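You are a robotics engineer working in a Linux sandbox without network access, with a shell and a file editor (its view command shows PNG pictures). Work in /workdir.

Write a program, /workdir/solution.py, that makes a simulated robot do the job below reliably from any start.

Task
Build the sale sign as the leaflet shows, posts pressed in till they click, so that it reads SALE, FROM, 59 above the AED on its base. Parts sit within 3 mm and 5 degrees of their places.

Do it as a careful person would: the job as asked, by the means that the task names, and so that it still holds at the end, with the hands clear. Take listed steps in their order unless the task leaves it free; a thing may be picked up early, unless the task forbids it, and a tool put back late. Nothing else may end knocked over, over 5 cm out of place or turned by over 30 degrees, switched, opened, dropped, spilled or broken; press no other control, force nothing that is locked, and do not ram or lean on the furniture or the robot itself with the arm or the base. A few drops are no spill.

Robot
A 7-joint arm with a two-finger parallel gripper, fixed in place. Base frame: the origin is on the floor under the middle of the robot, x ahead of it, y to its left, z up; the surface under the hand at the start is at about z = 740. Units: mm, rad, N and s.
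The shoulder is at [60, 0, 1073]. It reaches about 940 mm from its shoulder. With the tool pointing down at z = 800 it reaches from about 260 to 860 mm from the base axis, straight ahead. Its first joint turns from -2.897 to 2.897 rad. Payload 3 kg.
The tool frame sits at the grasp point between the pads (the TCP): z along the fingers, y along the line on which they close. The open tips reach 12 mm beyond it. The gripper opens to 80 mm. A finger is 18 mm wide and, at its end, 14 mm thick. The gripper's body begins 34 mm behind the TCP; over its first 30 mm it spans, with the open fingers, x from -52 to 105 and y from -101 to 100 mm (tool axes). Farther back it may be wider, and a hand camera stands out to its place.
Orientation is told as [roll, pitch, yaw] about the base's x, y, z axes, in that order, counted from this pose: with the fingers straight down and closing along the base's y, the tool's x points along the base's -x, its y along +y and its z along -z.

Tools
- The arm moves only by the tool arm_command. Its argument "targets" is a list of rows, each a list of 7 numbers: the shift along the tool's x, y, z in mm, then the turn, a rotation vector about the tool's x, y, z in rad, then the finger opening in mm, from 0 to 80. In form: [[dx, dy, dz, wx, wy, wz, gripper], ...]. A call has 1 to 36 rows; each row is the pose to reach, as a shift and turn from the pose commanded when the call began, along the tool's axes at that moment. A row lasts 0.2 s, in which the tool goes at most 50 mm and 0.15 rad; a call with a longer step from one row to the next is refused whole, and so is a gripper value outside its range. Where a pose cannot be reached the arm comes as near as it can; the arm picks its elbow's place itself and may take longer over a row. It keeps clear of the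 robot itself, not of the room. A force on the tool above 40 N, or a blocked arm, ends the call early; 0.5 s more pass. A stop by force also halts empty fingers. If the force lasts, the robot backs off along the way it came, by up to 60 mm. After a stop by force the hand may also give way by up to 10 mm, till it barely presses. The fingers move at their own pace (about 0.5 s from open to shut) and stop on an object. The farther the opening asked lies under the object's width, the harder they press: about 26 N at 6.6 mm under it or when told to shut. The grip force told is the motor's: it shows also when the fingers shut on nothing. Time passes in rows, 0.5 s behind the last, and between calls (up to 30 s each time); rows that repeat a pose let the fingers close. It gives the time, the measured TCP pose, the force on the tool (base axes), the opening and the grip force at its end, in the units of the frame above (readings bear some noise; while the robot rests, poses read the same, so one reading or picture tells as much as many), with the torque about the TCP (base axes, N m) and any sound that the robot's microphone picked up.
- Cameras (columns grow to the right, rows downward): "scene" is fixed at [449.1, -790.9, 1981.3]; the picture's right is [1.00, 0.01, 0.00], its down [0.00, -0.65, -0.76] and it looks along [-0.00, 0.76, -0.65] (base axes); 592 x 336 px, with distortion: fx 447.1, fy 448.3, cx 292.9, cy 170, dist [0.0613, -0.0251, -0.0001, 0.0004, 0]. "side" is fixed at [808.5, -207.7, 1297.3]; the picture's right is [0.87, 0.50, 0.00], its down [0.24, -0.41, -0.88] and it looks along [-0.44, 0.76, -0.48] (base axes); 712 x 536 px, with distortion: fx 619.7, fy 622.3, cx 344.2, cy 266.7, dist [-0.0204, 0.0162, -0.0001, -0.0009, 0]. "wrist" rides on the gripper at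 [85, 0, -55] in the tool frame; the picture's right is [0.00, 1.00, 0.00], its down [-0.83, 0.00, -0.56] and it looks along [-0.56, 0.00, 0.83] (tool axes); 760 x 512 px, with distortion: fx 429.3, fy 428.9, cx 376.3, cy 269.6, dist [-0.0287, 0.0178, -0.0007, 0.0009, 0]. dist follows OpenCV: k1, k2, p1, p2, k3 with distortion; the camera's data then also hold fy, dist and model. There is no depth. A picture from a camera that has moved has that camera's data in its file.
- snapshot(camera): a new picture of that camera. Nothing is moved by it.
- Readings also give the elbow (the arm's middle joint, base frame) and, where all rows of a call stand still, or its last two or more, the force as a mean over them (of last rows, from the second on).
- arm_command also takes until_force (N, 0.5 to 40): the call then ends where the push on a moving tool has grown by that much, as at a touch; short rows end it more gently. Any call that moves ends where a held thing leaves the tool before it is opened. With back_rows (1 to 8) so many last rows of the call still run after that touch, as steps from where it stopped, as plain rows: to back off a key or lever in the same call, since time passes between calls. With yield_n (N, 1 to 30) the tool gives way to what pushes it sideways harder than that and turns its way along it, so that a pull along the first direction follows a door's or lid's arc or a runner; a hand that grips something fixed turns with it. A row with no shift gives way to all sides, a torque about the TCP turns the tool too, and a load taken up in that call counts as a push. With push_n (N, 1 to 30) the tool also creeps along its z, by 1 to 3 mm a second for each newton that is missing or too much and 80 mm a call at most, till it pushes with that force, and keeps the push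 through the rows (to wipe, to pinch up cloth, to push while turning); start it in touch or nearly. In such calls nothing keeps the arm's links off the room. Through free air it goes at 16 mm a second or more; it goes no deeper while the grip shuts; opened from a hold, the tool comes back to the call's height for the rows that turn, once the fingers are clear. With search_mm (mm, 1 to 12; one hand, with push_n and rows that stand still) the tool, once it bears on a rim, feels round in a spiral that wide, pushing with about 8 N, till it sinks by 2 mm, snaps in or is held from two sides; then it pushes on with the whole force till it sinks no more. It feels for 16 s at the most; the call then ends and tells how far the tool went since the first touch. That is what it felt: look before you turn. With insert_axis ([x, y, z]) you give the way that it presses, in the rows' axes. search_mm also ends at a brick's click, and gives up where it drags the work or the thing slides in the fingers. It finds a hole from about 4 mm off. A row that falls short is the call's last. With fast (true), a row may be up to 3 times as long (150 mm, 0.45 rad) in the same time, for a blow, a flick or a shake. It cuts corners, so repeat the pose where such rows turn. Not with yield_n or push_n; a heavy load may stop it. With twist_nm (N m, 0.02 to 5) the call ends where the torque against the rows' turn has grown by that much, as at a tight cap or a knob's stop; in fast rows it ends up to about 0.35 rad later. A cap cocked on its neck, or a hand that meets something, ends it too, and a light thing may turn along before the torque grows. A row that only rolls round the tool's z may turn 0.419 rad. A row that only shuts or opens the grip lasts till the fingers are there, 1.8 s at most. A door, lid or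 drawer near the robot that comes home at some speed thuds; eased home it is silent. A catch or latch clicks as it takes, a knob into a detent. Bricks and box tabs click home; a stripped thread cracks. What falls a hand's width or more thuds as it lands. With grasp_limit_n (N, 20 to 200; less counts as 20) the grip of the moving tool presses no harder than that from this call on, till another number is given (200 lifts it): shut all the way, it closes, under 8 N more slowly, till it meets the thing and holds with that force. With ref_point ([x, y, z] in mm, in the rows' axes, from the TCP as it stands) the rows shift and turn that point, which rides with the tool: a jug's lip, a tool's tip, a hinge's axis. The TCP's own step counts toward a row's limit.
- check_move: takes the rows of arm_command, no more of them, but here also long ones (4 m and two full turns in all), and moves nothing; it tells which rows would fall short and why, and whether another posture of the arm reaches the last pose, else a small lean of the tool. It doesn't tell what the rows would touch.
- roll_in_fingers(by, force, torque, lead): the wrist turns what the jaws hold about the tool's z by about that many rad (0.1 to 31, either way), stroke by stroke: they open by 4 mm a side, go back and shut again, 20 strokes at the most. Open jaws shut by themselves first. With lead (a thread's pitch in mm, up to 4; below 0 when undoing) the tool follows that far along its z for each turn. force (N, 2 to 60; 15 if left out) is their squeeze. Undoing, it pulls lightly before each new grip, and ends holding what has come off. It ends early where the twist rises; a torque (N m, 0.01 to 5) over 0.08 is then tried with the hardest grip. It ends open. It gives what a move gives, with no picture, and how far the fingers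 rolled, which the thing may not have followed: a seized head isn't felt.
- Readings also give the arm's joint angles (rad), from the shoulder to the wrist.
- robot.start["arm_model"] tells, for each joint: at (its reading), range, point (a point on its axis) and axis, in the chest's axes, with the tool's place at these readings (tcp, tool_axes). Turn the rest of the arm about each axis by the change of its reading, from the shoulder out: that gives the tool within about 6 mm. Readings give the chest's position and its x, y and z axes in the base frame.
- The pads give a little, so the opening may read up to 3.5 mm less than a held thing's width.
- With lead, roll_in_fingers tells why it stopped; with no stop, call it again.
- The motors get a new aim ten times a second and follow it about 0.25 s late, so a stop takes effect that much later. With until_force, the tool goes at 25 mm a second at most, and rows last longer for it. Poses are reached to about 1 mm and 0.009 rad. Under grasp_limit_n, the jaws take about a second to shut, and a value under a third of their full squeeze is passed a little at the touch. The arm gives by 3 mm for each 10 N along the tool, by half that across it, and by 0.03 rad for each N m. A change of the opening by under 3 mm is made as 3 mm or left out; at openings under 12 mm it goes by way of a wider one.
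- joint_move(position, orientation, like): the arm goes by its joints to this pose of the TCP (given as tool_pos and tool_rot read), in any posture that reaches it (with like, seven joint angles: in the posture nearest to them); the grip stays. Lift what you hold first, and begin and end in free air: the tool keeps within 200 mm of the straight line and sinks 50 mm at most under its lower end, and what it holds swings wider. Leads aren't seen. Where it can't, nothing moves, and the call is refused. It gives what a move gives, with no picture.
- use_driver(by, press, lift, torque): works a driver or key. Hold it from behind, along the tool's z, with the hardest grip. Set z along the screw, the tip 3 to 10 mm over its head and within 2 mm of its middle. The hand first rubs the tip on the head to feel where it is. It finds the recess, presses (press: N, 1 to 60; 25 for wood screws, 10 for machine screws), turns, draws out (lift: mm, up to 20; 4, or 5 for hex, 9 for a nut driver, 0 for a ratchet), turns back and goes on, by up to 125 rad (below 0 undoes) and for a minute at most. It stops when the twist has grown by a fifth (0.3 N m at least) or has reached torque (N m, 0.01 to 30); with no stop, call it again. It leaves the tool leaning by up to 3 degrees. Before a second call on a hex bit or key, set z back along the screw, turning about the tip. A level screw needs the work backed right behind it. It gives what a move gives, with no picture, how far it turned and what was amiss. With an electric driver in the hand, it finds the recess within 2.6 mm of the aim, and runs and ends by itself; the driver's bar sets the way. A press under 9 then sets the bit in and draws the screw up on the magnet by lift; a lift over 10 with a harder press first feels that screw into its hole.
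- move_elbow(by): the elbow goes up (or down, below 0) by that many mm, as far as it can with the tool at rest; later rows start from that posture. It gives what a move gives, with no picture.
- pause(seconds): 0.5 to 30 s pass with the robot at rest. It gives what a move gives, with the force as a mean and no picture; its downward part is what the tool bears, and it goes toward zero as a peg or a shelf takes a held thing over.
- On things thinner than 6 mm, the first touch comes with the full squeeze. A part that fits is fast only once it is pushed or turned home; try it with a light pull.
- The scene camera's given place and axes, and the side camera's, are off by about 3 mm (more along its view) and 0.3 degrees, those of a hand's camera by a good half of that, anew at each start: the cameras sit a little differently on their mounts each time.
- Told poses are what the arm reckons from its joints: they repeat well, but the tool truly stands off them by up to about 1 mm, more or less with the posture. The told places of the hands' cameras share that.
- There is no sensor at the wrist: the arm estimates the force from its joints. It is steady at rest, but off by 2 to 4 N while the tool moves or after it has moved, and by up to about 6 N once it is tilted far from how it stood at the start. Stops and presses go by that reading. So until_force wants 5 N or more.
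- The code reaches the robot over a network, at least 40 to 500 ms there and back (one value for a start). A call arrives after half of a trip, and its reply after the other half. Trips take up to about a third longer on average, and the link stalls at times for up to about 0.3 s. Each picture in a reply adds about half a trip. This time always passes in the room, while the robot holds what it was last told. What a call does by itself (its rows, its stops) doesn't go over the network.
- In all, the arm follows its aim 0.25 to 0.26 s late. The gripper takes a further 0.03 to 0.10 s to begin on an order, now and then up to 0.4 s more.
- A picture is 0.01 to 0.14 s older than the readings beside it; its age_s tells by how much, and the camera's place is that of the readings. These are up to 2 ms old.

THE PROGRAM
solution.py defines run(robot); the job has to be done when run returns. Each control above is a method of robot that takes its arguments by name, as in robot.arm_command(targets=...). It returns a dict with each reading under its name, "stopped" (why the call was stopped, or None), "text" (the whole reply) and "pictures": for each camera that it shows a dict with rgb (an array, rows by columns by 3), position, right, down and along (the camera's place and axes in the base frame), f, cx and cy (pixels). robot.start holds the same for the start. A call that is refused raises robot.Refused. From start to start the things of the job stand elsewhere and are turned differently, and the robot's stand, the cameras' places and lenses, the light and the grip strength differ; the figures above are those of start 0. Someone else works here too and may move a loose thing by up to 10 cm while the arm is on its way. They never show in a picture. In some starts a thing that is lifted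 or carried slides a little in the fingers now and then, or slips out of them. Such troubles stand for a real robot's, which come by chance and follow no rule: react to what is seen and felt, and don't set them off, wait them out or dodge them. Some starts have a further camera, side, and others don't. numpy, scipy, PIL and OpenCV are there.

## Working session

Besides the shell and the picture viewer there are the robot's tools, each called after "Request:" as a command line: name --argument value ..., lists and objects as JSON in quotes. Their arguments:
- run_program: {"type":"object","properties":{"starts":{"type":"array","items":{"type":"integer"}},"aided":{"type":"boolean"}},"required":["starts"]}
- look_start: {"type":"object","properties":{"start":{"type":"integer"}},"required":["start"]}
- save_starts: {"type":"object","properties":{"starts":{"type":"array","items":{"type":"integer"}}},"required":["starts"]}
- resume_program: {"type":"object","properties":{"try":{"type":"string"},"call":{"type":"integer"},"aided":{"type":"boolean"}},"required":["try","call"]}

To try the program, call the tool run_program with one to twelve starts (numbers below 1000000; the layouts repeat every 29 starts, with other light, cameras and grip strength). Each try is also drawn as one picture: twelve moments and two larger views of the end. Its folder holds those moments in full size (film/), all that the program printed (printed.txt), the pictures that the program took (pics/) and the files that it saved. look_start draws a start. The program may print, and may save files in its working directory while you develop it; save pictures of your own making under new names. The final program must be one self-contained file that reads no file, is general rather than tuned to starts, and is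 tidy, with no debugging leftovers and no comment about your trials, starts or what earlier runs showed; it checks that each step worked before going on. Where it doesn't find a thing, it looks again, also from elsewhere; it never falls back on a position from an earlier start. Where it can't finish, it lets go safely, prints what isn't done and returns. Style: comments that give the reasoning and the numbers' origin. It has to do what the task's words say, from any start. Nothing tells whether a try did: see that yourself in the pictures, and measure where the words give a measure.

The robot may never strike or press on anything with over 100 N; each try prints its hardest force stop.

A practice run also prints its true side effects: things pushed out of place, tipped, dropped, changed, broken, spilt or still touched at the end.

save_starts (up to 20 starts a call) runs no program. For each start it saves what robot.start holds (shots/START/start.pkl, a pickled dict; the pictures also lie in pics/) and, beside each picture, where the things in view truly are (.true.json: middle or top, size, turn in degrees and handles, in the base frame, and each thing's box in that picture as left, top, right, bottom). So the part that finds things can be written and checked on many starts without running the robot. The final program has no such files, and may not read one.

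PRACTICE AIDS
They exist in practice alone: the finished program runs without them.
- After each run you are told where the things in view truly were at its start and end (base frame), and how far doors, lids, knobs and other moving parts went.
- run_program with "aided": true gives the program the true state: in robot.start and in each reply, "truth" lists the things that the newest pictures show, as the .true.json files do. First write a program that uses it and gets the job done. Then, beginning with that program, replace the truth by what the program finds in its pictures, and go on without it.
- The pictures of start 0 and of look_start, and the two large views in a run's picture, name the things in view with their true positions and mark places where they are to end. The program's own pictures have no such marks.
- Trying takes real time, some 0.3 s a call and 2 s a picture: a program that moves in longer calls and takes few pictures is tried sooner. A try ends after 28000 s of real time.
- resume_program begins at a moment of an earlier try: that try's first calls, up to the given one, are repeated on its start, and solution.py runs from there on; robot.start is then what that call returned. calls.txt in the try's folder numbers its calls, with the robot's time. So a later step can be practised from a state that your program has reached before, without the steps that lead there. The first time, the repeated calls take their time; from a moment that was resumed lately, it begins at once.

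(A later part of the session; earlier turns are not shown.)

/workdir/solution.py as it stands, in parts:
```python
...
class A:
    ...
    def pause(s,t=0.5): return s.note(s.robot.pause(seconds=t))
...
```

View /workdir/runs/007_start0/film.png

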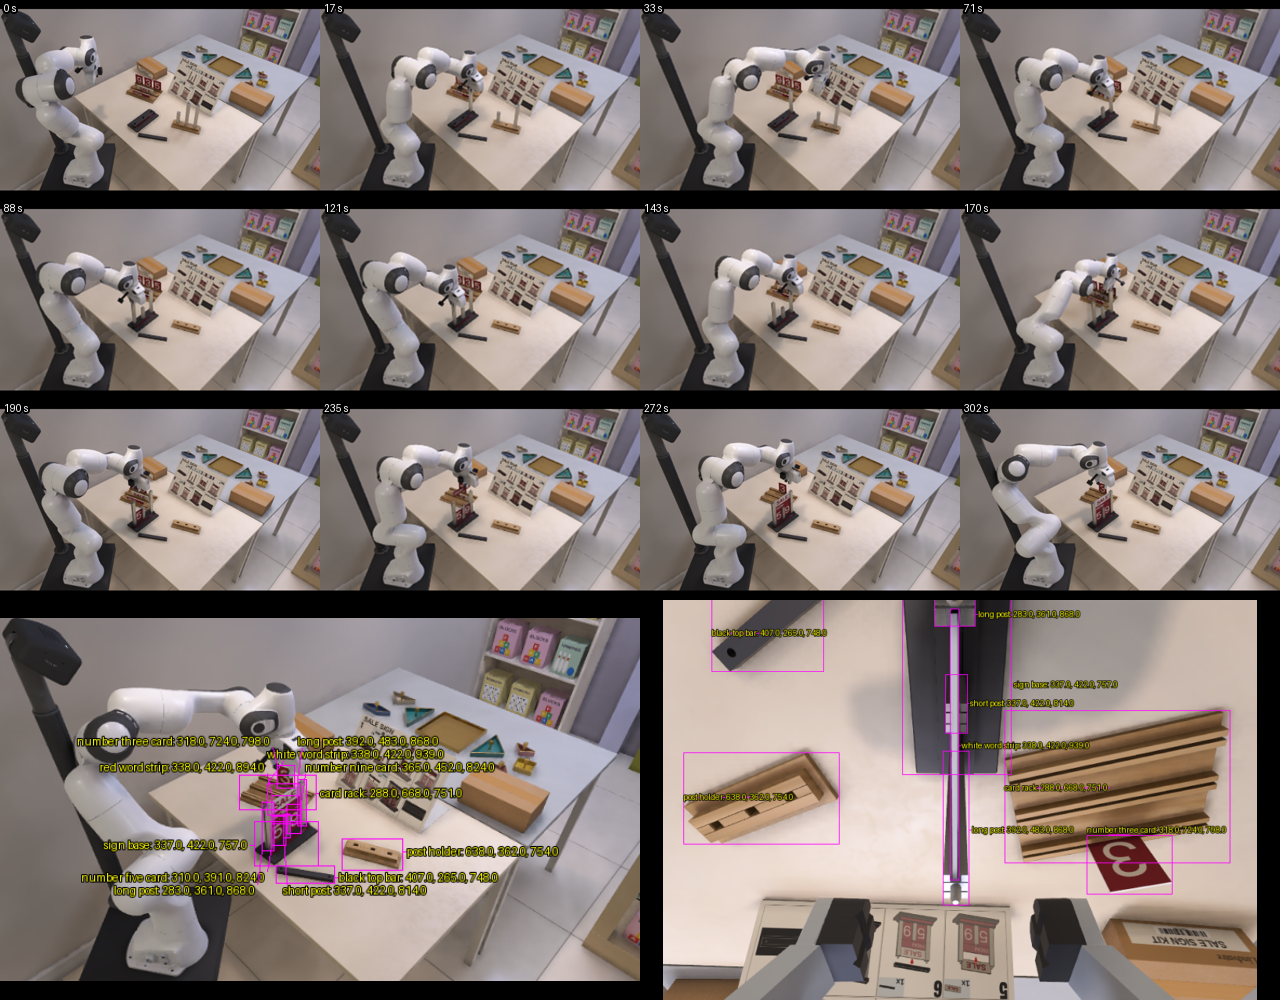

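View /workdir/start0/pics/000_scene.png

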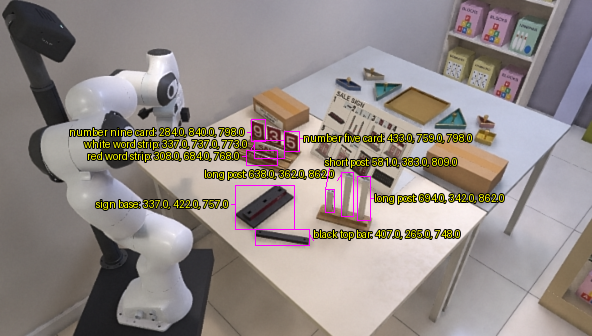

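```bash
cd /workdir; tail -32 runs/007_start0/calls.txt | cut -c1-260; cat chk2.py; python -c "
import pickle,numpy as np
np.set_printoptions(precision=3,suppress=True,linewidth=200)
L=pickle.load(open('runs/007_start0/log.pkl','rb'))
for i,l in enumerate(L): print(i,l['tag'],l['cam'],l['pos'],l['q'])
s=pickle.load(open('shots/0/start.pkl','rb'))
print(s.keys()); print(s['arm_model']); print(s['text'])
"
```

```text
172 257.7 s arm_command
173 258.8 s arm_command
174 261.9 s arm_command
175 262.8 s arm_command
176 264.0 s pause
177 264.1 s snapshot
178 267.7 s arm_command
179 267.9 s snapshot
180 268.2 s snapshot
181 269.3 s arm_command
182 270.6 s pause
183 271.9 s arm_command
184 272.1 s snapshot
185 272.4 s snapshot
186 273.6 s arm_command
187 278.9 s joint_move
188 281.0 s arm_command
189 282.3 s arm_command
190 284.4 s arm_command
191 284.6 s snapshot
192 287.3 s arm_command
193 288.2 s arm_command
194 288.4 s snapshot
195 292.0 s arm_command
196 293.6 s arm_command
197 295.3 s arm_command
198 297.3 s arm_command
199 299.4 s arm_command
200 300.6 s arm_command
201 300.8 s snapshot
202 301.1 s snapshot
203 301.4 s snapshot
import re,json,glob,pickle
from lib0 import *
np.set_printoptions(precision=3,suppress=True,linewidth=200)
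txt=open('runs/003_start9/printed.txt').read()
pos=[eval(x) for x in re.findall(r'tool_pos: (.*)',txt)]; rot=[eval(x) for x in re.findall(r'tool_rot: (.*)',txt)]
qs=[eval(x) for x in re.findall(r'joint angles: (.*)',txt)]
d=pickle.load(open('shots/9/start.pkl','rb')); am=d['arm_model']
def fk(q):
    R=np.eye(3); t=np.zeros(3)
    for i in range(7):
        Ri=Rot.from_rotvec(np.array(am['axis'][i])*(q[i]-am['at'][i])).as_matrix(); p=np.array(am['point'][i])
        t=t+R@(p-Ri@p); R=R@Ri
    return R@am['tcp']+t+[0,0,1073], R@np.array(am['tool_axes']).T
for f,p,r,q in zip(sorted(glob.glob('runs/003_start9/pics/*wrist.json'))[1:],pos,rot,qs):
    w=json.load(open(f)); R=rot_of(r)
    P,Rf=fk(q)
    print(R.T@(np.array(w['position'])-p), R.T@w['along'], R.T@w['right'], P-p, Rot.from_matrix(Rf.T@R).as_rotvec(), w['age_s'])
0  scene [ 391.3  482.7 1030.7] [ 0.665  0.157  0.316  1.984 -0.056  1.009  0.171]
1 rack wrist [307.6 682.9 767. ] [ 0.871  1.042  0.469  1.36  -0.539  0.866 -1.159]
2 rack2 wrist [268.  607.  946.8] [ 0.654  0.508  0.66   1.819 -0.379  0.948 -1.171]
3 five pre wrist [393.6 684.2 844.5] [ 1.056  0.953  0.091  1.192 -0.089  0.997 -1.492]
4 five held wrist [393.4 683.5 874.2] [ 1.052  0.904  0.098  1.201 -0.089  1.037 -1.491]
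5 five hover wrist [ 309.9  390.9 1081.5] [ 0.906 -0.26   0.093  2.328  0.024  1.068 -2.998]
6 five down wrist [309.2 390.9 946.1] [ 0.899 -0.056  0.105  2.496  0.016  0.702 -2.99 ]
7 five side [309.2 390.9 946.1] [ 0.899 -0.056  0.105  2.496  0.016  0.702 -2.99 ]
8 five done wrist [ 308.8  391.4 1059.8] [ 0.948 -0.239  0.052  2.367  0.019  1.012 -2.991]
9  scene [ 308.8  391.4 1059.8] [ 0.948 -0.239  0.052  2.367  0.019  1.012 -2.991]
10 nine pre wrist [239.7 765.7 843. ] [ 1.497  1.105 -0.291  0.948  0.286  1.121 -1.415]
11 nine held wrist [240.  765.9 873.2] [ 1.497  1.058 -0.291  0.955  0.272  1.159 -1.412]
12 nine hover wrist [ 361.1  449.  1081.3] [ 1.401 -0.035 -0.415  2.082 -0.019  1.082 -2.99 ]
13 nine down wrist [361.2 448.5 905.8] [ 1.41   0.244 -0.428  2.25   0.155  0.677 -3.112]
14 nine side [361.2 448.5 905.8] [ 1.41   0.244 -0.428  2.25   0.155  0.677 -3.112]
15 nine done wrist [ 360.5  448.5 1060.4] [ 1.389 -0.01  -0.408  2.108 -0.002  1.049 -3.002]
16  scene [ 360.5  448.5 1060.4] [ 1.389 -0.01  -0.408  2.108 -0.002  1.049 -3.002]
17 from pre wrist [300.3 591.4 784.6] [ 1.494  0.731 -0.318  1.838  0.358  0.627 -1.689]
18 from held wrist [300.6 590.7 813.9] [ 1.503  0.668 -0.333  1.857  0.325  0.668 -1.672]
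19 from hover wrist [ 361.2  448.4 1020.2] [ 1.447  0.038 -0.468  2.164  0.014  0.946 -3.012]
20 from down wrist [361.6 448.7 911. ] [ 1.494  0.243 -0.515  2.246  0.197  0.691 -3.143]
21 from side [361.6 448.7 911. ] [ 1.494  0.243 -0.515  2.246  0.197  0.691 -3.143]
22 from done wrist [ 360.7  449.3 1060.3] [ 1.482 -0.012 -0.501  2.11   0.     1.04  -3.002]
23  scene [ 360.7  449.3 1060.3] [ 1.482 -0.012 -0.501  2.11   0.     1.04  -3.002]
24 sale pre wrist [347.4 634.2 793.2] [ 1.484  0.878 -0.401  1.562  0.438  0.791 -1.747]
25 sale held wrist [347.5 634.5 823.6] [ 1.508  0.826 -0.435  1.576  0.433  0.834 -1.745]
26 sale hover wrist [ 375.8  464.1 1031. ] [ 1.475  0.094 -0.513  2.072  0.058  0.991 -3.049]
27 sale down wrist [375.5 464.8 961.3] [ 1.531  0.209 -0.571  2.14   0.154  0.833 -3.114]
28 sale side [375.5 464.8 961.3] [ 1.531  0.209 -0.571  2.14   0.154  0.833 -3.114]
29 sale done wrist [ 374.9  464.3 1060.4] [ 1.52   0.058 -0.553  2.037  0.035  1.054 -3.032]
30  scene [ 374.9  464.3 1060.4] [ 1.52   0.058 -0.553  2.037  0.035  1.054 -3.032]
31 bar held wrist [ 408.3  266.4 1070.6] [-0.635 -0.827  1.096  2.37   0.745  1.314  0.264]
32 bar hover wrist [ 337.7  420.6 1000.4] [-0.571 -0.602  1.464  2.272  0.702  1.059 -0.354]
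33 bar done wrist [ 337.2  420.9 1064.9] [-0.476 -0.616  1.3    2.192  0.637  1.208 -0.325]
34 end side [ 337.2  420.9 1064.9] [-0.476 -0.616  1.3    2.192  0.637  1.208 -0.325]
35  scene [ 337.2  420.9 1064.9] [-0.476 -0.616  1.3    2.192  0.637  1.208 -0.325]
dict_keys(['stopped', 'text', 'time_s', 'tool_pos', 'tool_rot', 'contact_force', 'torque', 'opening', 'finger_force', 'joint angles', 'elbow', 'chest position', 'chest axes', 'pictures', 'arm_model'])
{'at': [1.14162, -0.41888, 0.40963, 2.40105, 0.17994, 1.13499, 1.44321], 'range': [[-2.86234, 2.86234], [-1.72788, 1.72788], [-2.86234, 2.86234], [0.10472, 3.03687], [-2.86234, 2.86234], [-0.57596, 3.12414], [-3.64774, 2.07694]], 'point': [[60.0, 0.0, 0.0], [60.0, 0.0, 0.0], [6.5, -116.9, 288.7], [5.4, -40.3, 319.5], [39.6, 340.7, 230.8], [39.6, 340.7, 230.8], [50.9, 428.0, 123.8]], 'axis': [[0.0, 0.0, 1.0], [-0.9093, 0.4161, 0.0], [-0.1692, -0.3699, 0.9135], [-0.9855, 0.0508, -0.162], [0.1158, 0.8989, -0.4225], [-0.9918, 0.1278, 0.0002], [-0.0002, -0.0003, -1.0]], 'slides': [False, False, False, False, False, False, False], 'tcp': [50.8, 428.0, 23.8], 'tool_axes': [[-1.0, 0.0006, 0.0002], [0.0006, 1.0, -0.0003], [-0.0002, -0.0003, -1.0]]}
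time_s: 0.0
tool_pos: [50.9, 427.9, 1096.8]
tool_rot: [0.0, 0.0, 0.0]
contact_force: [0.0, 0.0, 0.0]
torque: [0.0, 0.0, 0.0]
opening: 80.1
finger_force: 0.0
joint angles: [1.141, -0.419, 0.41, 2.402, 0.18, 1.134, 1.443]
elbow: [5.2, -39.9, 1391.9]
chest position: [-0.2, 0.1, 1073.0]
chest axes: [[1.0, 0.0, 0.0], [0.0, 1.0, 0.0], [0.0, 0.0, 1.0]]
```

```bash
cd /workdir; cat > dev/lay.py <<'E'
import json,glob,numpy as np
def layout(s):
    D={}
    for f in sorted(glob.glob(f'/workdir/shots/{s}/pics/*.true.json')):
        j=json.load(open(f)); T=j['things'] if isinstance(j,dict) else j
        for t in T:
            c=t.get('centre') or t.get('top')
            D[(t['name'],tuple(c))]=t
    return list(D.values())
if __name__=='__main__':
    import cv2
    sheet=np.full((6*260,5*260,3),255,np.uint8)
    for s in range(29):
        L=layout(s); ox,oy=(s%5)*260,(s//5)*260
        f=lambda p:(int(ox+20+p[0]*.17),int(oy+190-p[1]*.17))
        cv2.circle(sheet,f((60,0)),3,(0,0,0),-1); cv2.ellipse(sheet,f((60,0)),(int(800*.17),)*2,0,-95,30,(180,180,180))
        cv2.putText(sheet,str(s),(ox+4,oy+250),0,.6,(0,0,0),2)
        for t in L:
            col={'sign base':(0,0,0),'black top bar':(255,0,0),'post holder':(0,140,0),'card rack':(0,120,255),'sale sign leaflet':(200,0,200),'sign kit carton':(150,150,150)}.get(t['name'],(0,0,255) if ('card' in t['name'] or 'post' in t['name'] or 'strip' in t['name']) else (210,210,210))
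            c=t['centre']; a=np.radians(t['yaw']); R=np.array([[np.cos(a),-np.sin(a)],[np.sin(a),np.cos(a)]])
            P=np.array([[1,1],[1,-1],[-1,-1],[-1,1]])*np.array(t['size'][:2])/2@R.T+c[:2]
            cv2.polylines(sheet,[np.array([f(p) for p in P])],True,col,1,cv2.LINE_AA)
            if t['name']=='sign base': cv2.line(sheet,f(c),f(c[:2]+R@[0,-80]),(0,0,255),1)
        print(s,[(t['size'],t['yaw'],t['centre']) for t in L if 'leaflet' in t['name']],len(L))
    cv2.imwrite('/workdir/v/layouts.png',sheet)
E
python dev/lay.py
```

```text
0 [] 9
1 [] 11
2 [] 9
3 [] 9
4 [] 11
5 [] 12
6 [] 9
7 [] 11
8 [] 10
9 [([420.0, 193.0, 265.0], -43.0, [721.0, 567.0, 873.0])] 13
10 [] 9
11 [] 11
12 [] 9
13 [] 12
14 [] 10
15 [] 9
16 [] 11
17 [] 9
18 [] 11
19 [] 9
20 [] 10
21 [] 9
22 [] 11
23 [] 11
24 [] 11
25 [] 10
26 [] 11
27 [] 9
28 [] 11
```

View /workdir/v/layouts.png

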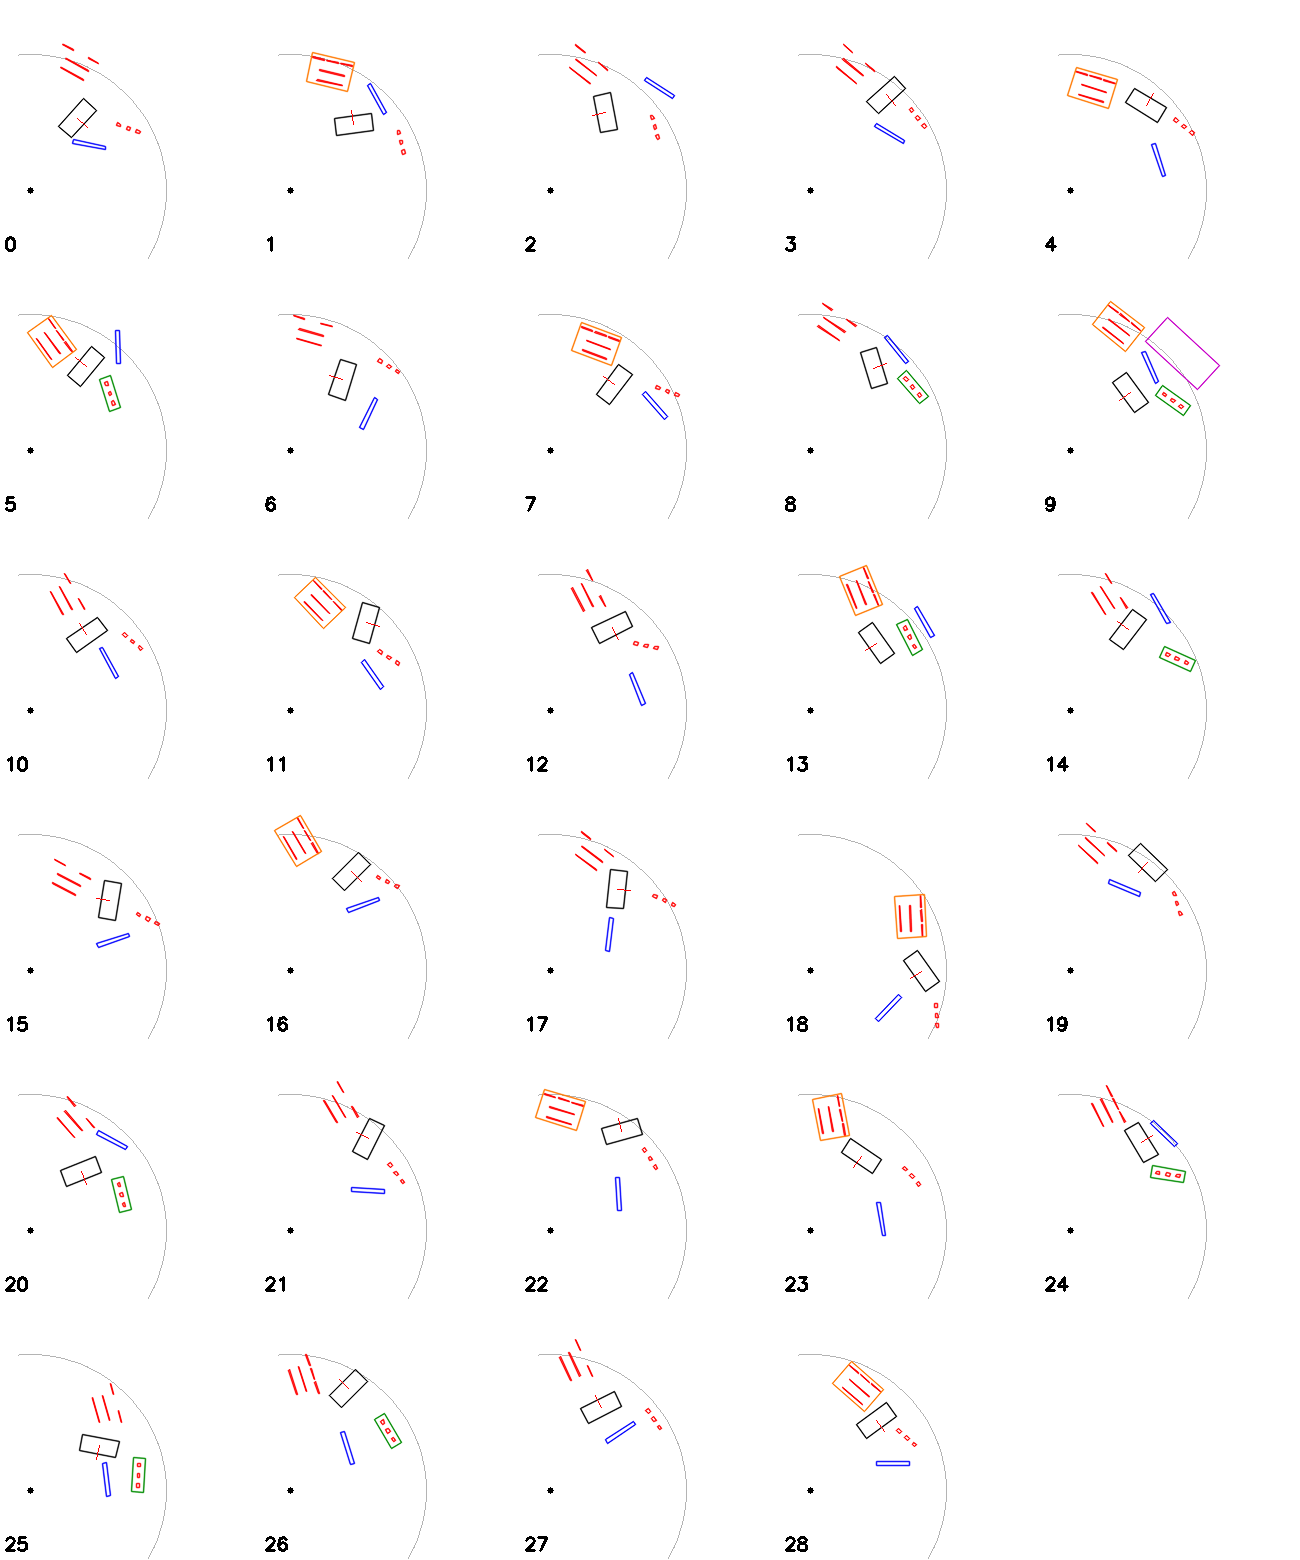

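```bash
cd /workdir; mkdir -p src; cat > src/10_geom.py <<'E'
# ----------------------------------------------------------------------------
# Rigid poses (4 x 4 matrices)
# ----------------------------------------------------------------------------

UP = np.array([0.0, 0.0, 1.0])
FINGERS_DOWN = np.diag([-1.0, 1.0, -1.0])   # the tool's axes at roll = pitch = yaw = 0
inv = np.linalg.inv
norm = np.linalg.norm


def pose(position=(0, 0, 0), axes=None):
    T = np.eye(4)
    T[:3, 3] = position
    if axes is not None:
        u, _, vt = np.linalg.svd(axes)       # told axes are rounded: square them up
        T[:3, :3] = u @ vt
    return T


def twist(v):
    """The pose made of a shift v[:3] and a rotation vector v[3:]."""
    T = np.eye(4)
    T[:3, 3] = v[:3]
    T[:3, :3] = cv2.Rodrigues(np.array(v[3:], float))[0]
    return T


def untwist(T):
    return np.r_[T[:3, 3], Rotation.from_matrix(T[:3, :3]).as_rotvec()]


def at(x=0.0, y=0.0, z=0.0, yaw=0.0):
    return twist([x, y, z, 0, 0, yaw])


def yaw_of(T):
    return float(np.arctan2(T[1, 0], T[0, 0]))


def wrap(angle):
    return (angle + np.pi) % (2 * np.pi) - np.pi


def carry(T, points):
    return np.asarray(points, float) @ T[:3, :3].T + T[:3, 3]


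def raised(T, height):
    return at(z=height) @ T


def between(A, B, share):
    """The pose that lies this share of the straight way from A to B."""
    return A @ twist(untwist(inv(A) @ B) * share)


def hand_pose(x, y, z, yaw=0.0, pitch=0.0, roll=0.0):
    """Fingers down, closing along the y of a frame turned by yaw; the camera is on its -x side."""
    return at(x, y, z, yaw) @ twist([0, 0, 0, 0, pitch, 0]) @ twist([0, 0, 0, roll, 0, 0]) @ pose(axes=FINGERS_DOWN)


E
cat > /tmp/kin.py <<'E'
class Kinematics:
    """The arm as robot.start["arm_model"] describes it, for many postures at once."""

    def __init__(self, start):
        model = start["arm_model"]
        chest = pose(start["chest position"], np.array(start["chest axes"]).T)
        self.zero = np.array(model["at"])
        self.low, self.high = np.array(model["range"]).T + [[0.04], [-0.04]]
        self.low[3] = 0.70          # the elbow is straight at 0.47; 0.70 costs 5 mm of reach
        self.point = carry(chest, model["point"])
        self.axis = np.array(model["axis"]) @ chest[:3, :3].T
        self.axis /= norm(self.axis, axis=1, keepdims=True)
        self.tool = chest @ pose(model["tcp"], np.array(model["tool_axes"]).T)
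        self.shoulder = self.point[1]
        self.cross = np.cross(np.eye(3)[None], self.axis[:, None])

    def links(self, q):
        """How each link has moved since the start: (postures, 7, 4, 4)."""
        turn = (np.atleast_2d(q) - self.zero)[..., None, None]
        R = np.eye(3) + np.sin(turn) * self.cross + (1 - np.cos(turn)) * (self.cross @ self.cross)
        T = np.zeros(R.shape[:2] + (4, 4))
        T[..., :3, :3], T[..., 3, 3] = R, 1
        T[..., :3, 3] = self.point - (R @ self.point[..., None])[..., 0]
        for j in range(1, 7):
            T[:, j] = T[:, j - 1] @ T[:, j]
        return T

    def forward(self, q):
        return self.links(q)[:, 6] @ self.tool

    def solve(self, goal, seeds):
        """Damped least squares from each seed; gives the postures and which of them reach the goal."""
        q = np.clip(np.atleast_2d(seeds), self.low, self.high)
        held = np.zeros(q.shape, bool)
        for _ in range(40):
            L = self.links(q)
            T = L[:, 6] @ self.tool
            turn = Rotation.from_matrix(goal[..., :3, :3] @ T[:, :3, :3].transpose(0, 2, 1)).as_rotvec()
            miss = np.c_[(goal[..., :3, 3] - T[:, :3, 3]) / 300, turn]     # 300 mm weigh as 1 rad
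            good = norm(miss, axis=1) < 5e-4
            if good.all():
                break
            axis = (L[..., :3, :3] @ self.axis[..., None])[..., 0]
            point = (L[..., :3, :3] @ self.point[..., None])[..., 0] + L[..., :3, 3]
            J = np.concatenate([np.cross(axis, T[:, None, :3, 3] - point) / 300, axis], 2) * ~held[..., None]
            step = (J @ np.linalg.solve(J.transpose(0, 2, 1) @ J + 3e-4 * np.eye(6), miss[..., None]))[..., 0]
            q = q + step * np.minimum(1, 0.4 / (abs(step).max(1, keepdims=True) + 1e-9))
            held = ((q < self.low) | (q > self.high)) & ~(held & (_ % 4 == 0))  | (held & (_ % 4 != 0))
            q = np.clip(q, self.low, self.high)
        return q, good
E
cat > src/00_head.py <<'E'
import itertools

import cv2
import numpy as np
from scipy.spatial.transform import Rotation

E
cat src/00_head.py src/10_geom.py /tmp/kin.py > solution.py; cat >> solution.py <<'E'
import pickle
CAM=pose([85,0,-55],np.array([[0,1,0],[-.83,0,-.56],[-.56,0,.83]]).T)
def run(robot):
    K=Kinematics(robot.start); log=[dict(tag='start',cam=c,pic=p,truth=robot.start.get('truth'),q=robot.start['joint angles'],pos=robot.start['tool_pos'],rot=robot.start['tool_rot']) for c,p in robot.start['pictures'].items()]
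    def view(az,r,z,pitch,flip):
        T=at(60,0,0,az)@hand_pose(r,0,z,np.pi*flip,pitch)
        q,ok=K.solve(T,[az,0,0,1.8,0,1.4,-np.pi*flip])
        try: rep=robot.joint_move(position=T[:3,3].tolist(),orientation=Rotation.from_matrix(T[:3,:3]@FINGERS_DOWN).as_euler('xyz').tolist(),like=q[0].tolist())
        except robot.Refused as e: print('refused',e); return
        rep=robot.pause(seconds=0.6)
        print(ok,np.round(q[0],2),np.round(np.array(rep['joint angles'])-q[0],2),rep['time_s'])
        s=robot.snapshot(camera='wrist'); log.append(dict(tag='v',cam='wrist',pic=s['pictures']['wrist'],truth=s.get('truth'),q=rep['joint angles'],pos=rep['tool_pos'],rot=rep['tool_rot']))
    for az in (1.3,0.75,0.2,-0.35): view(az,440,1280,0.17,0)
    for az in (-0.1,0.45,1.0): view(az,600,1230,0.45,0)
    pickle.dump(log,open('log.pkl','wb'))
E
python - <<'E'
import pickle,numpy as np
for s in range(0,40,3):
    d=pickle.load(open(f'/workdir/shots/{s}/start.pkl','rb')); print(s,d['tool_pos'],d['tool_rot'],d['joint angles'],d['chest position'],d['arm_model']['point'][1],list(d['pictures']))
E
```

```text
0 [50.9, 427.9, 1096.8] [0.0, 0.0, 0.0] [1.141, -0.419, 0.41, 2.402, 0.18, 1.134, 1.443] [-0.2, 0.1, 1073.0] [60.0, 0.0, 0.0] ['scene', 'wrist', 'side']
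3 [-7.4, 417.5, 1035.2] [0.0, 0.0, 0.0] [0.881, -0.483, 0.813, 2.508, 0.408, 1.019, 1.408] [0.1, -0.0, 1072.9] [60.0, 0.0, 0.0] ['scene', 'wrist', 'side']
6 [404.3, 98.1, 1064.3] [0.0, 0.002, 0.002] [0.265, -0.588, 0.012, 2.655, 0.007, 1.077, 0.269] [0.0, 0.1, 1072.9] [60.0, 0.0, 0.0] ['scene', 'wrist', 'side']
9 [381.0, 410.1, 1051.3] [0.002, 0.0, -0.001] [0.904, -0.059, 0.002, 2.192, 0.002, 1.007, 0.908] [-0.1, 0.1, 1072.9] [60.0, 0.0, 0.0] ['scene', 'wrist', 'side']
12 [480.2, 22.3, 1099.6] [-0.002, 0.0, 0.002] [0.042, -0.408, 0.01, 2.419, 0.003, 1.131, 0.049] [-0.1, -0.0, 1073.0] [60.0, 0.0, 0.0] ['scene', 'wrist', 'side']
15 [430.5, 223.5, 1077.7] [0.0, 0.002, 0.0] [0.51, -0.351, 0.031, 2.426, 0.014, 1.068, 0.532] [-0.1, 0.1, 1073.0] [60.0, 0.0, 0.0] ['scene', 'wrist', 'side']
18 [404.9, 387.1, 1022.2] [0.0, -0.002, 0.0] [0.831, -0.03, 0.012, 2.239, -0.002, 0.934, 0.843] [0.0, 0.0, 1073.1] [60.0, 0.0, 0.0] ['scene', 'wrist', 'side']
21 [287.1, 414.7, 1130.9] [0.0, 0.0, 0.0] [1.049, -0.264, 0.019, 2.204, 0.005, 1.203, 1.065] [-0.2, -0.1, 1073.0] [60.0, 0.0, 0.0] ['scene', 'wrist', 'side']
24 [366.2, 363.9, 1033.2] [0.0, 0.0, 0.001] [0.867, -0.169, 0.003, 2.367, 0.0, 0.944, 0.871] [0.1, -0.1, 1073.0] [60.0, 0.0, 0.0] ['scene', 'wrist', 'side']
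27 [395.5, 135.0, 1086.0] [0.0, 0.0, 0.0] [0.354, -0.597, 0.026, 2.604, 0.016, 1.133, 0.368] [0.0, -0.0, 1073.1] [60.0, 0.0, 0.0] ['scene', 'wrist', 'side']
30 [507.9, 197.5, 1064.5] [0.0, 0.0, 0.0] [0.408, -0.164, 0.007, 2.274, 0.002, 1.031, 0.414] [0.0, 0.2, 1073.1] [60.0, 0.0, 0.0] ['scene', 'wrist', 'side']
33 [47.6, 382.3, 1035.8] [0.0, 0.0, 0.0] [1.175, -0.51, 0.417, 2.634, 0.237, 0.991, 1.414] [0.1, -0.1, 1072.8] [60.0, 0.0, 0.0] ['scene', 'wrist', 'side']
36 [124.5, 497.1, 1085.3] [0.0, 0.003, 0.0] [1.321, -0.148, 0.113, 2.203, 0.023, 1.087, 1.424] [0.1, 0.1, 1073.2] [60.0, 0.0, 0.0] ['scene', 'wrist', 'side']
39 [349.9, 436.9, 1059.4] [0.0, 0.0, 0.0] [0.979, -0.056, 0.005, 2.166, 0.0, 1.031, 0.984] [0.3, 0.1, 1073.0] [60.0, 0.0, 0.0] ['scene', 'wrist', 'side']
```

Request:
run_program --starts '[0,13]' --aided true

```text
start 0: the program ran to its end; ended at 26 s after 21 calls; force stops 0; side effects: none; picture: runs/008_start0/film.png
truly, at the start (base frame, mm): sign base middle [337.0, 422.0, 757.0], turned 48.0 degrees; number nine card middle [284.0, 840.0, 798.0], turned -28.0 degrees; number five card middle [433.0, 759.0, 798.0], turned -28.0 degrees; red word strip middle [308.0, 684.0, 768.0], turned -28.0 degrees; white word strip middle [337.0, 737.0, 773.0], turned -28.0 degrees; black top bar middle [407.0, 265.0, 748.0], turned -11.0 degrees; long post middle [638.0, 362.0, 862.0], turned -20.0 degrees; short post middle [581.0, 383.0, 809.0], turned -20.0 degrees; long post middle [694.0, 342.0, 862.0], turned -20.0 degrees
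truly, at the end (base frame, mm): sign base middle [337.0, 422.0, 757.0], turned 48.0 degrees; number nine card middle [284.0, 840.0, 798.0], turned -28.0 degrees; number five card middle [433.0, 759.0, 798.0], turned -28.0 degrees; red word strip middle [308.0, 684.0, 768.0], turned -28.0 degrees; white word strip middle [337.0, 737.0, 773.0], turned -28.0 degrees; black top bar middle [407.0, 265.0, 748.0], turned -11.0 degrees; long post middle [638.0, 362.0, 862.0], turned -20.0 degrees; short post middle [581.0, 383.0, 809.0], turned -20.0 degrees; long post middle [694.0, 342.0, 862.0], turned -20.0 degrees
[ True] [ 1.3  -0.23 -0.    1.76 -0.    1.79 -0.  ] [-0.06 -0.    0.05  0.    0.01 -0.   -0.01] 4.1
[ True] [ 0.75 -0.23 -0.    1.76 -0.    1.79 -0.  ] [-0.01  0.    0.01 -0.    0.    0.   -0.  ] 7.4
[ True] [ 0.2  -0.23 -0.    1.76  0.    1.79 -0.  ] [-0.  0.  0. -0. -0.  0.  0.] 11.5
[ True] [-0.35 -0.23 -0.    1.76  0.    1.79  0.  ] [ 0.01  0.   -0.01  0.   -0.    0.   -0.  ] 14.8
[False] [-0.1   0.63  0.    0.7  -0.    2.25  0.  ] [ 0.03  0.11 -0.07 -0.19  0.04  0.09 -0.01] 19.3
[False] [ 0.45  0.63  0.    0.7  -0.    2.25  0.  ] [-0.03  0.08  0.07 -0.15 -0.04  0.07  0.02] 22.6
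[False] [ 1.    0.63  0.    0.7  -0.    2.26  0.  ] [-0.07  0.1   0.19 -0.17 -0.11  0.08  0.04] 26.0

start 13: the program ran to its end; ended at 26 s after 21 calls; force stops 0; side effects: none; picture: runs/008_start13/film.png
truly, at the start (base frame, mm): sign base middle [449.0, 393.0, 757.0], turned -55.0 degrees; number nine card middle [386.0, 804.0, 798.0], turned -68.0 degrees; number five card middle [449.0, 646.0, 798.0], turned -68.0 degrees; red word strip middle [305.0, 670.0, 768.0], turned -68.0 degrees; white word strip middle [361.0, 692.0, 773.0], turned -68.0 degrees; black top bar middle [732.0, 519.0, 748.0], turned 119.0 degrees; long post middle [646.0, 428.0, 862.0], turned -63.0 degrees; short post middle [619.0, 481.0, 809.0], turned -63.0 degrees; long post middle [673.0, 374.0, 862.0], turned -63.0 degrees; number three card middle [417.0, 725.0, 798.0], turned -68.0 degrees; card rack middle [359.0, 702.0, 751.0], turned -68.0 degrees; post holder middle [646.0, 428.0, 754.0], turned -63.0 degrees
truly, at the end (base frame, mm): sign base middle [449.0, 393.0, 757.0], turned -55.0 degrees; number nine card middle [386.0, 804.0, 798.0], turned -68.0 degrees; number five card middle [449.0, 646.0, 798.0], turned -68.0 degrees; red word strip middle [305.0, 670.0, 768.0], turned -68.0 degrees; white word strip middle [361.0, 692.0, 773.0], turned -68.0 degrees; black top bar middle [732.0, 519.0, 748.0], turned 119.0 degrees; long post middle [646.0, 428.0, 862.0], turned -63.0 degrees; short post middle [619.0, 481.0, 809.0], turned -63.0 degrees; long post middle [673.0, 374.0, 862.0], turned -63.0 degrees
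[ True] [ 1.3  -0.23  0.    1.76 -0.    1.78  0.  ] [-0.06  0.    0.05 -0.    0.01  0.   -0.01] 3.4
[ True] [ 0.75 -0.23  0.    1.76  0.    1.78  0.  ] [-0.02  0.01  0.02 -0.01  0.    0.01 -0.01] 6.7
[ True] [ 0.2  -0.23  0.    1.76  0.    1.78  0.  ] [ 0.01  0.   -0.01 -0.   -0.    0.   -0.  ] 10.0
[ True] [-0.35 -0.23  0.    1.76  0.    1.78  0.  ] [-0.  0.  0. -0. -0.  0. -0.] 14.0
[False] [-0.1   0.63 -0.    0.7   0.    2.26  0.  ] [-0.05  0.05  0.11 -0.09 -0.06  0.04  0.02] 19.0
[False] [ 0.45  0.63 -0.    0.7   0.    2.26  0.  ] [-0.09  0.08  0.22 -0.13 -0.13  0.07  0.05] 22.2
[False] [ 1.    0.63 -0.    0.7   0.    2.26  0.  ] [-0.11  0.13  0.33 -0.21 -0.2   0.11  0.07] 25.6
```

```bash
cd /workdir; cat > dev/sheet.py <<'E'
import sys,pickle,numpy as np,cv2
def sheet(ims,out,cols=3,w=520,labels=None):
    h=int(w*512/760); rows=-(-len(ims)//cols); S=np.zeros((rows*h,cols*w,3),np.uint8)
    for i,im in enumerate(ims):
        k=min(w/im.shape[1],h/im.shape[0]); t=cv2.resize(im,None,fx=k,fy=k,interpolation=cv2.INTER_AREA if k<1 else cv2.INTER_CUBIC)[:h,:w].copy()
        if labels: cv2.putText(t,str(labels[i]),(4,16),0,.5,(0,255,255),1,cv2.LINE_AA)
        S[i//cols*h:i//cols*h+t.shape[0],i%cols*w:i%cols*w+t.shape[1]]=t
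    cv2.imwrite(out,S)
if __name__=='__main__':
    L=pickle.load(open(sys.argv[1],'rb')); idx=eval(sys.argv[2]) if len(sys.argv)>2 else range(len(L))
    sheet([L[i]['pic']['rgb'][:,:,::-1] for i in idx],'/workdir/v/sheet.png',int(sys.argv[3]) if len(sys.argv)>3 else 3,int(sys.argv[4]) if len(sys.argv)>4 else 520,[f"{i} {L[i]['tag']}" for i in idx])
E
python dev/sheet.py runs/008_start13/log.pkl "range(1,10)"
```

```text
(no output)
```

View /workdir/v/sheet.png

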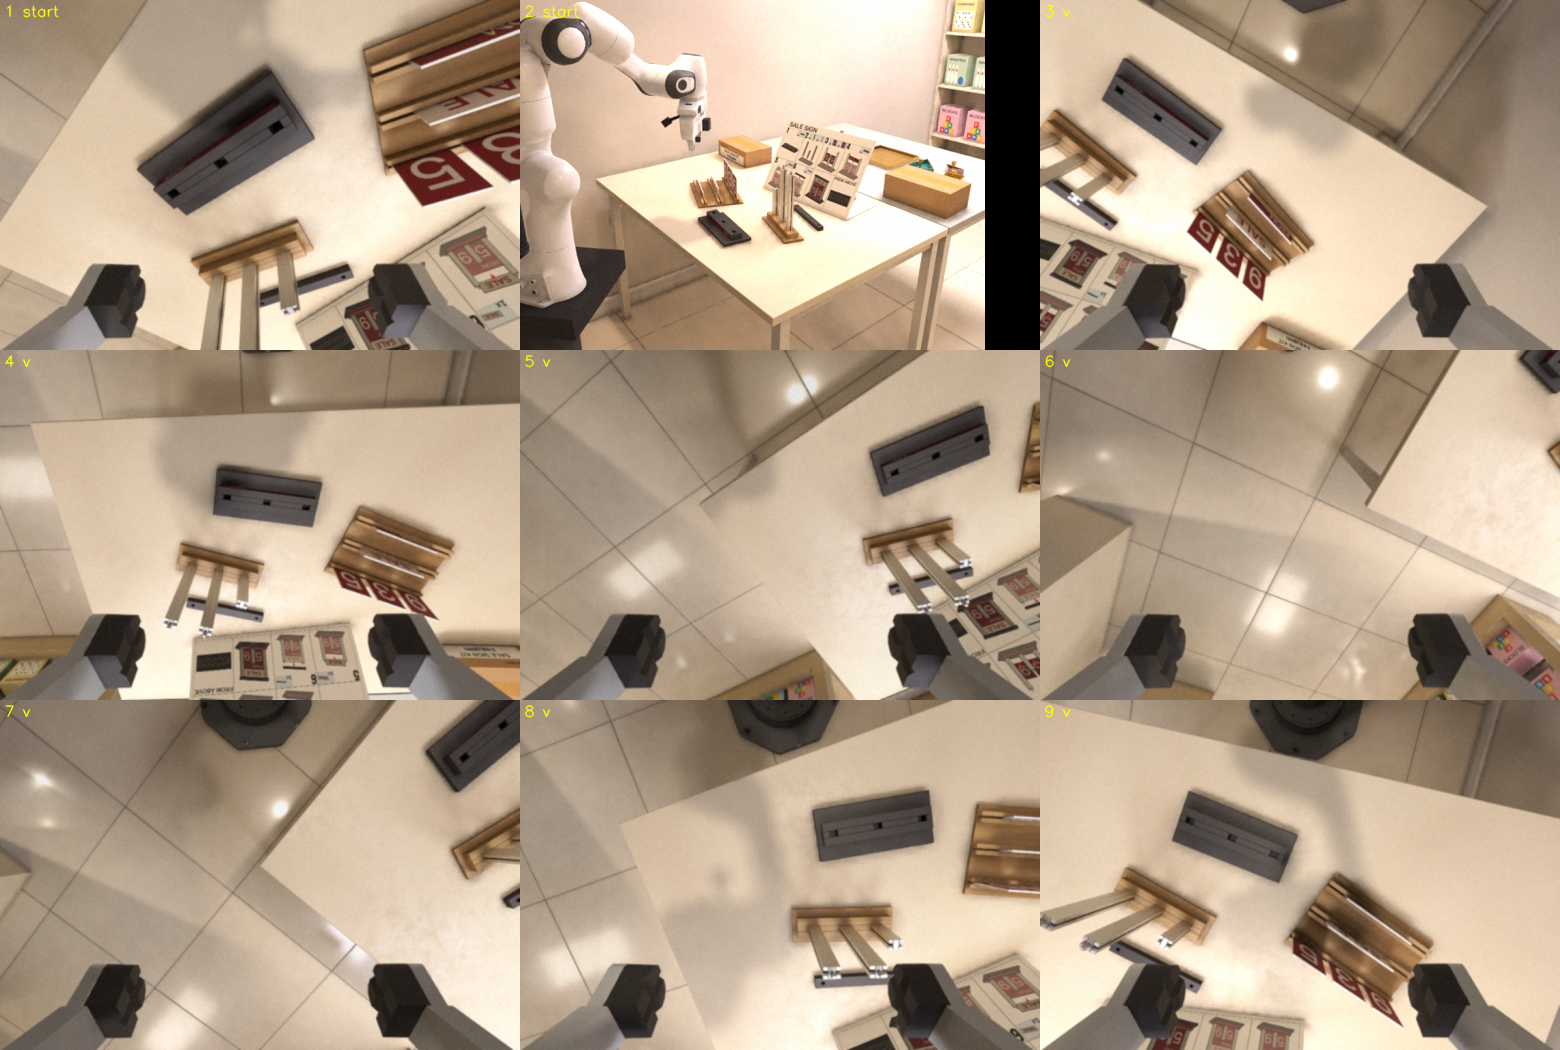

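```bash
cd /workdir; python - <<'E'
s=open('solution.py').read()
s=s.replace("""    for az in (1.3,0.75,0.2,-0.35): view(az,440,1280,0.17,0)
    for az in (-0.1,0.45,1.0): view(az,600,1230,0.45,0)
""","""    for az in (1.35,0.95,0.55,0.15,-0.25): view(az,440,1290,-0.05,0)
""").replace("        print(ok,","        0 and print(ok,")
open('solution.py','w').write(s)
E
```

```text
(no output)
```

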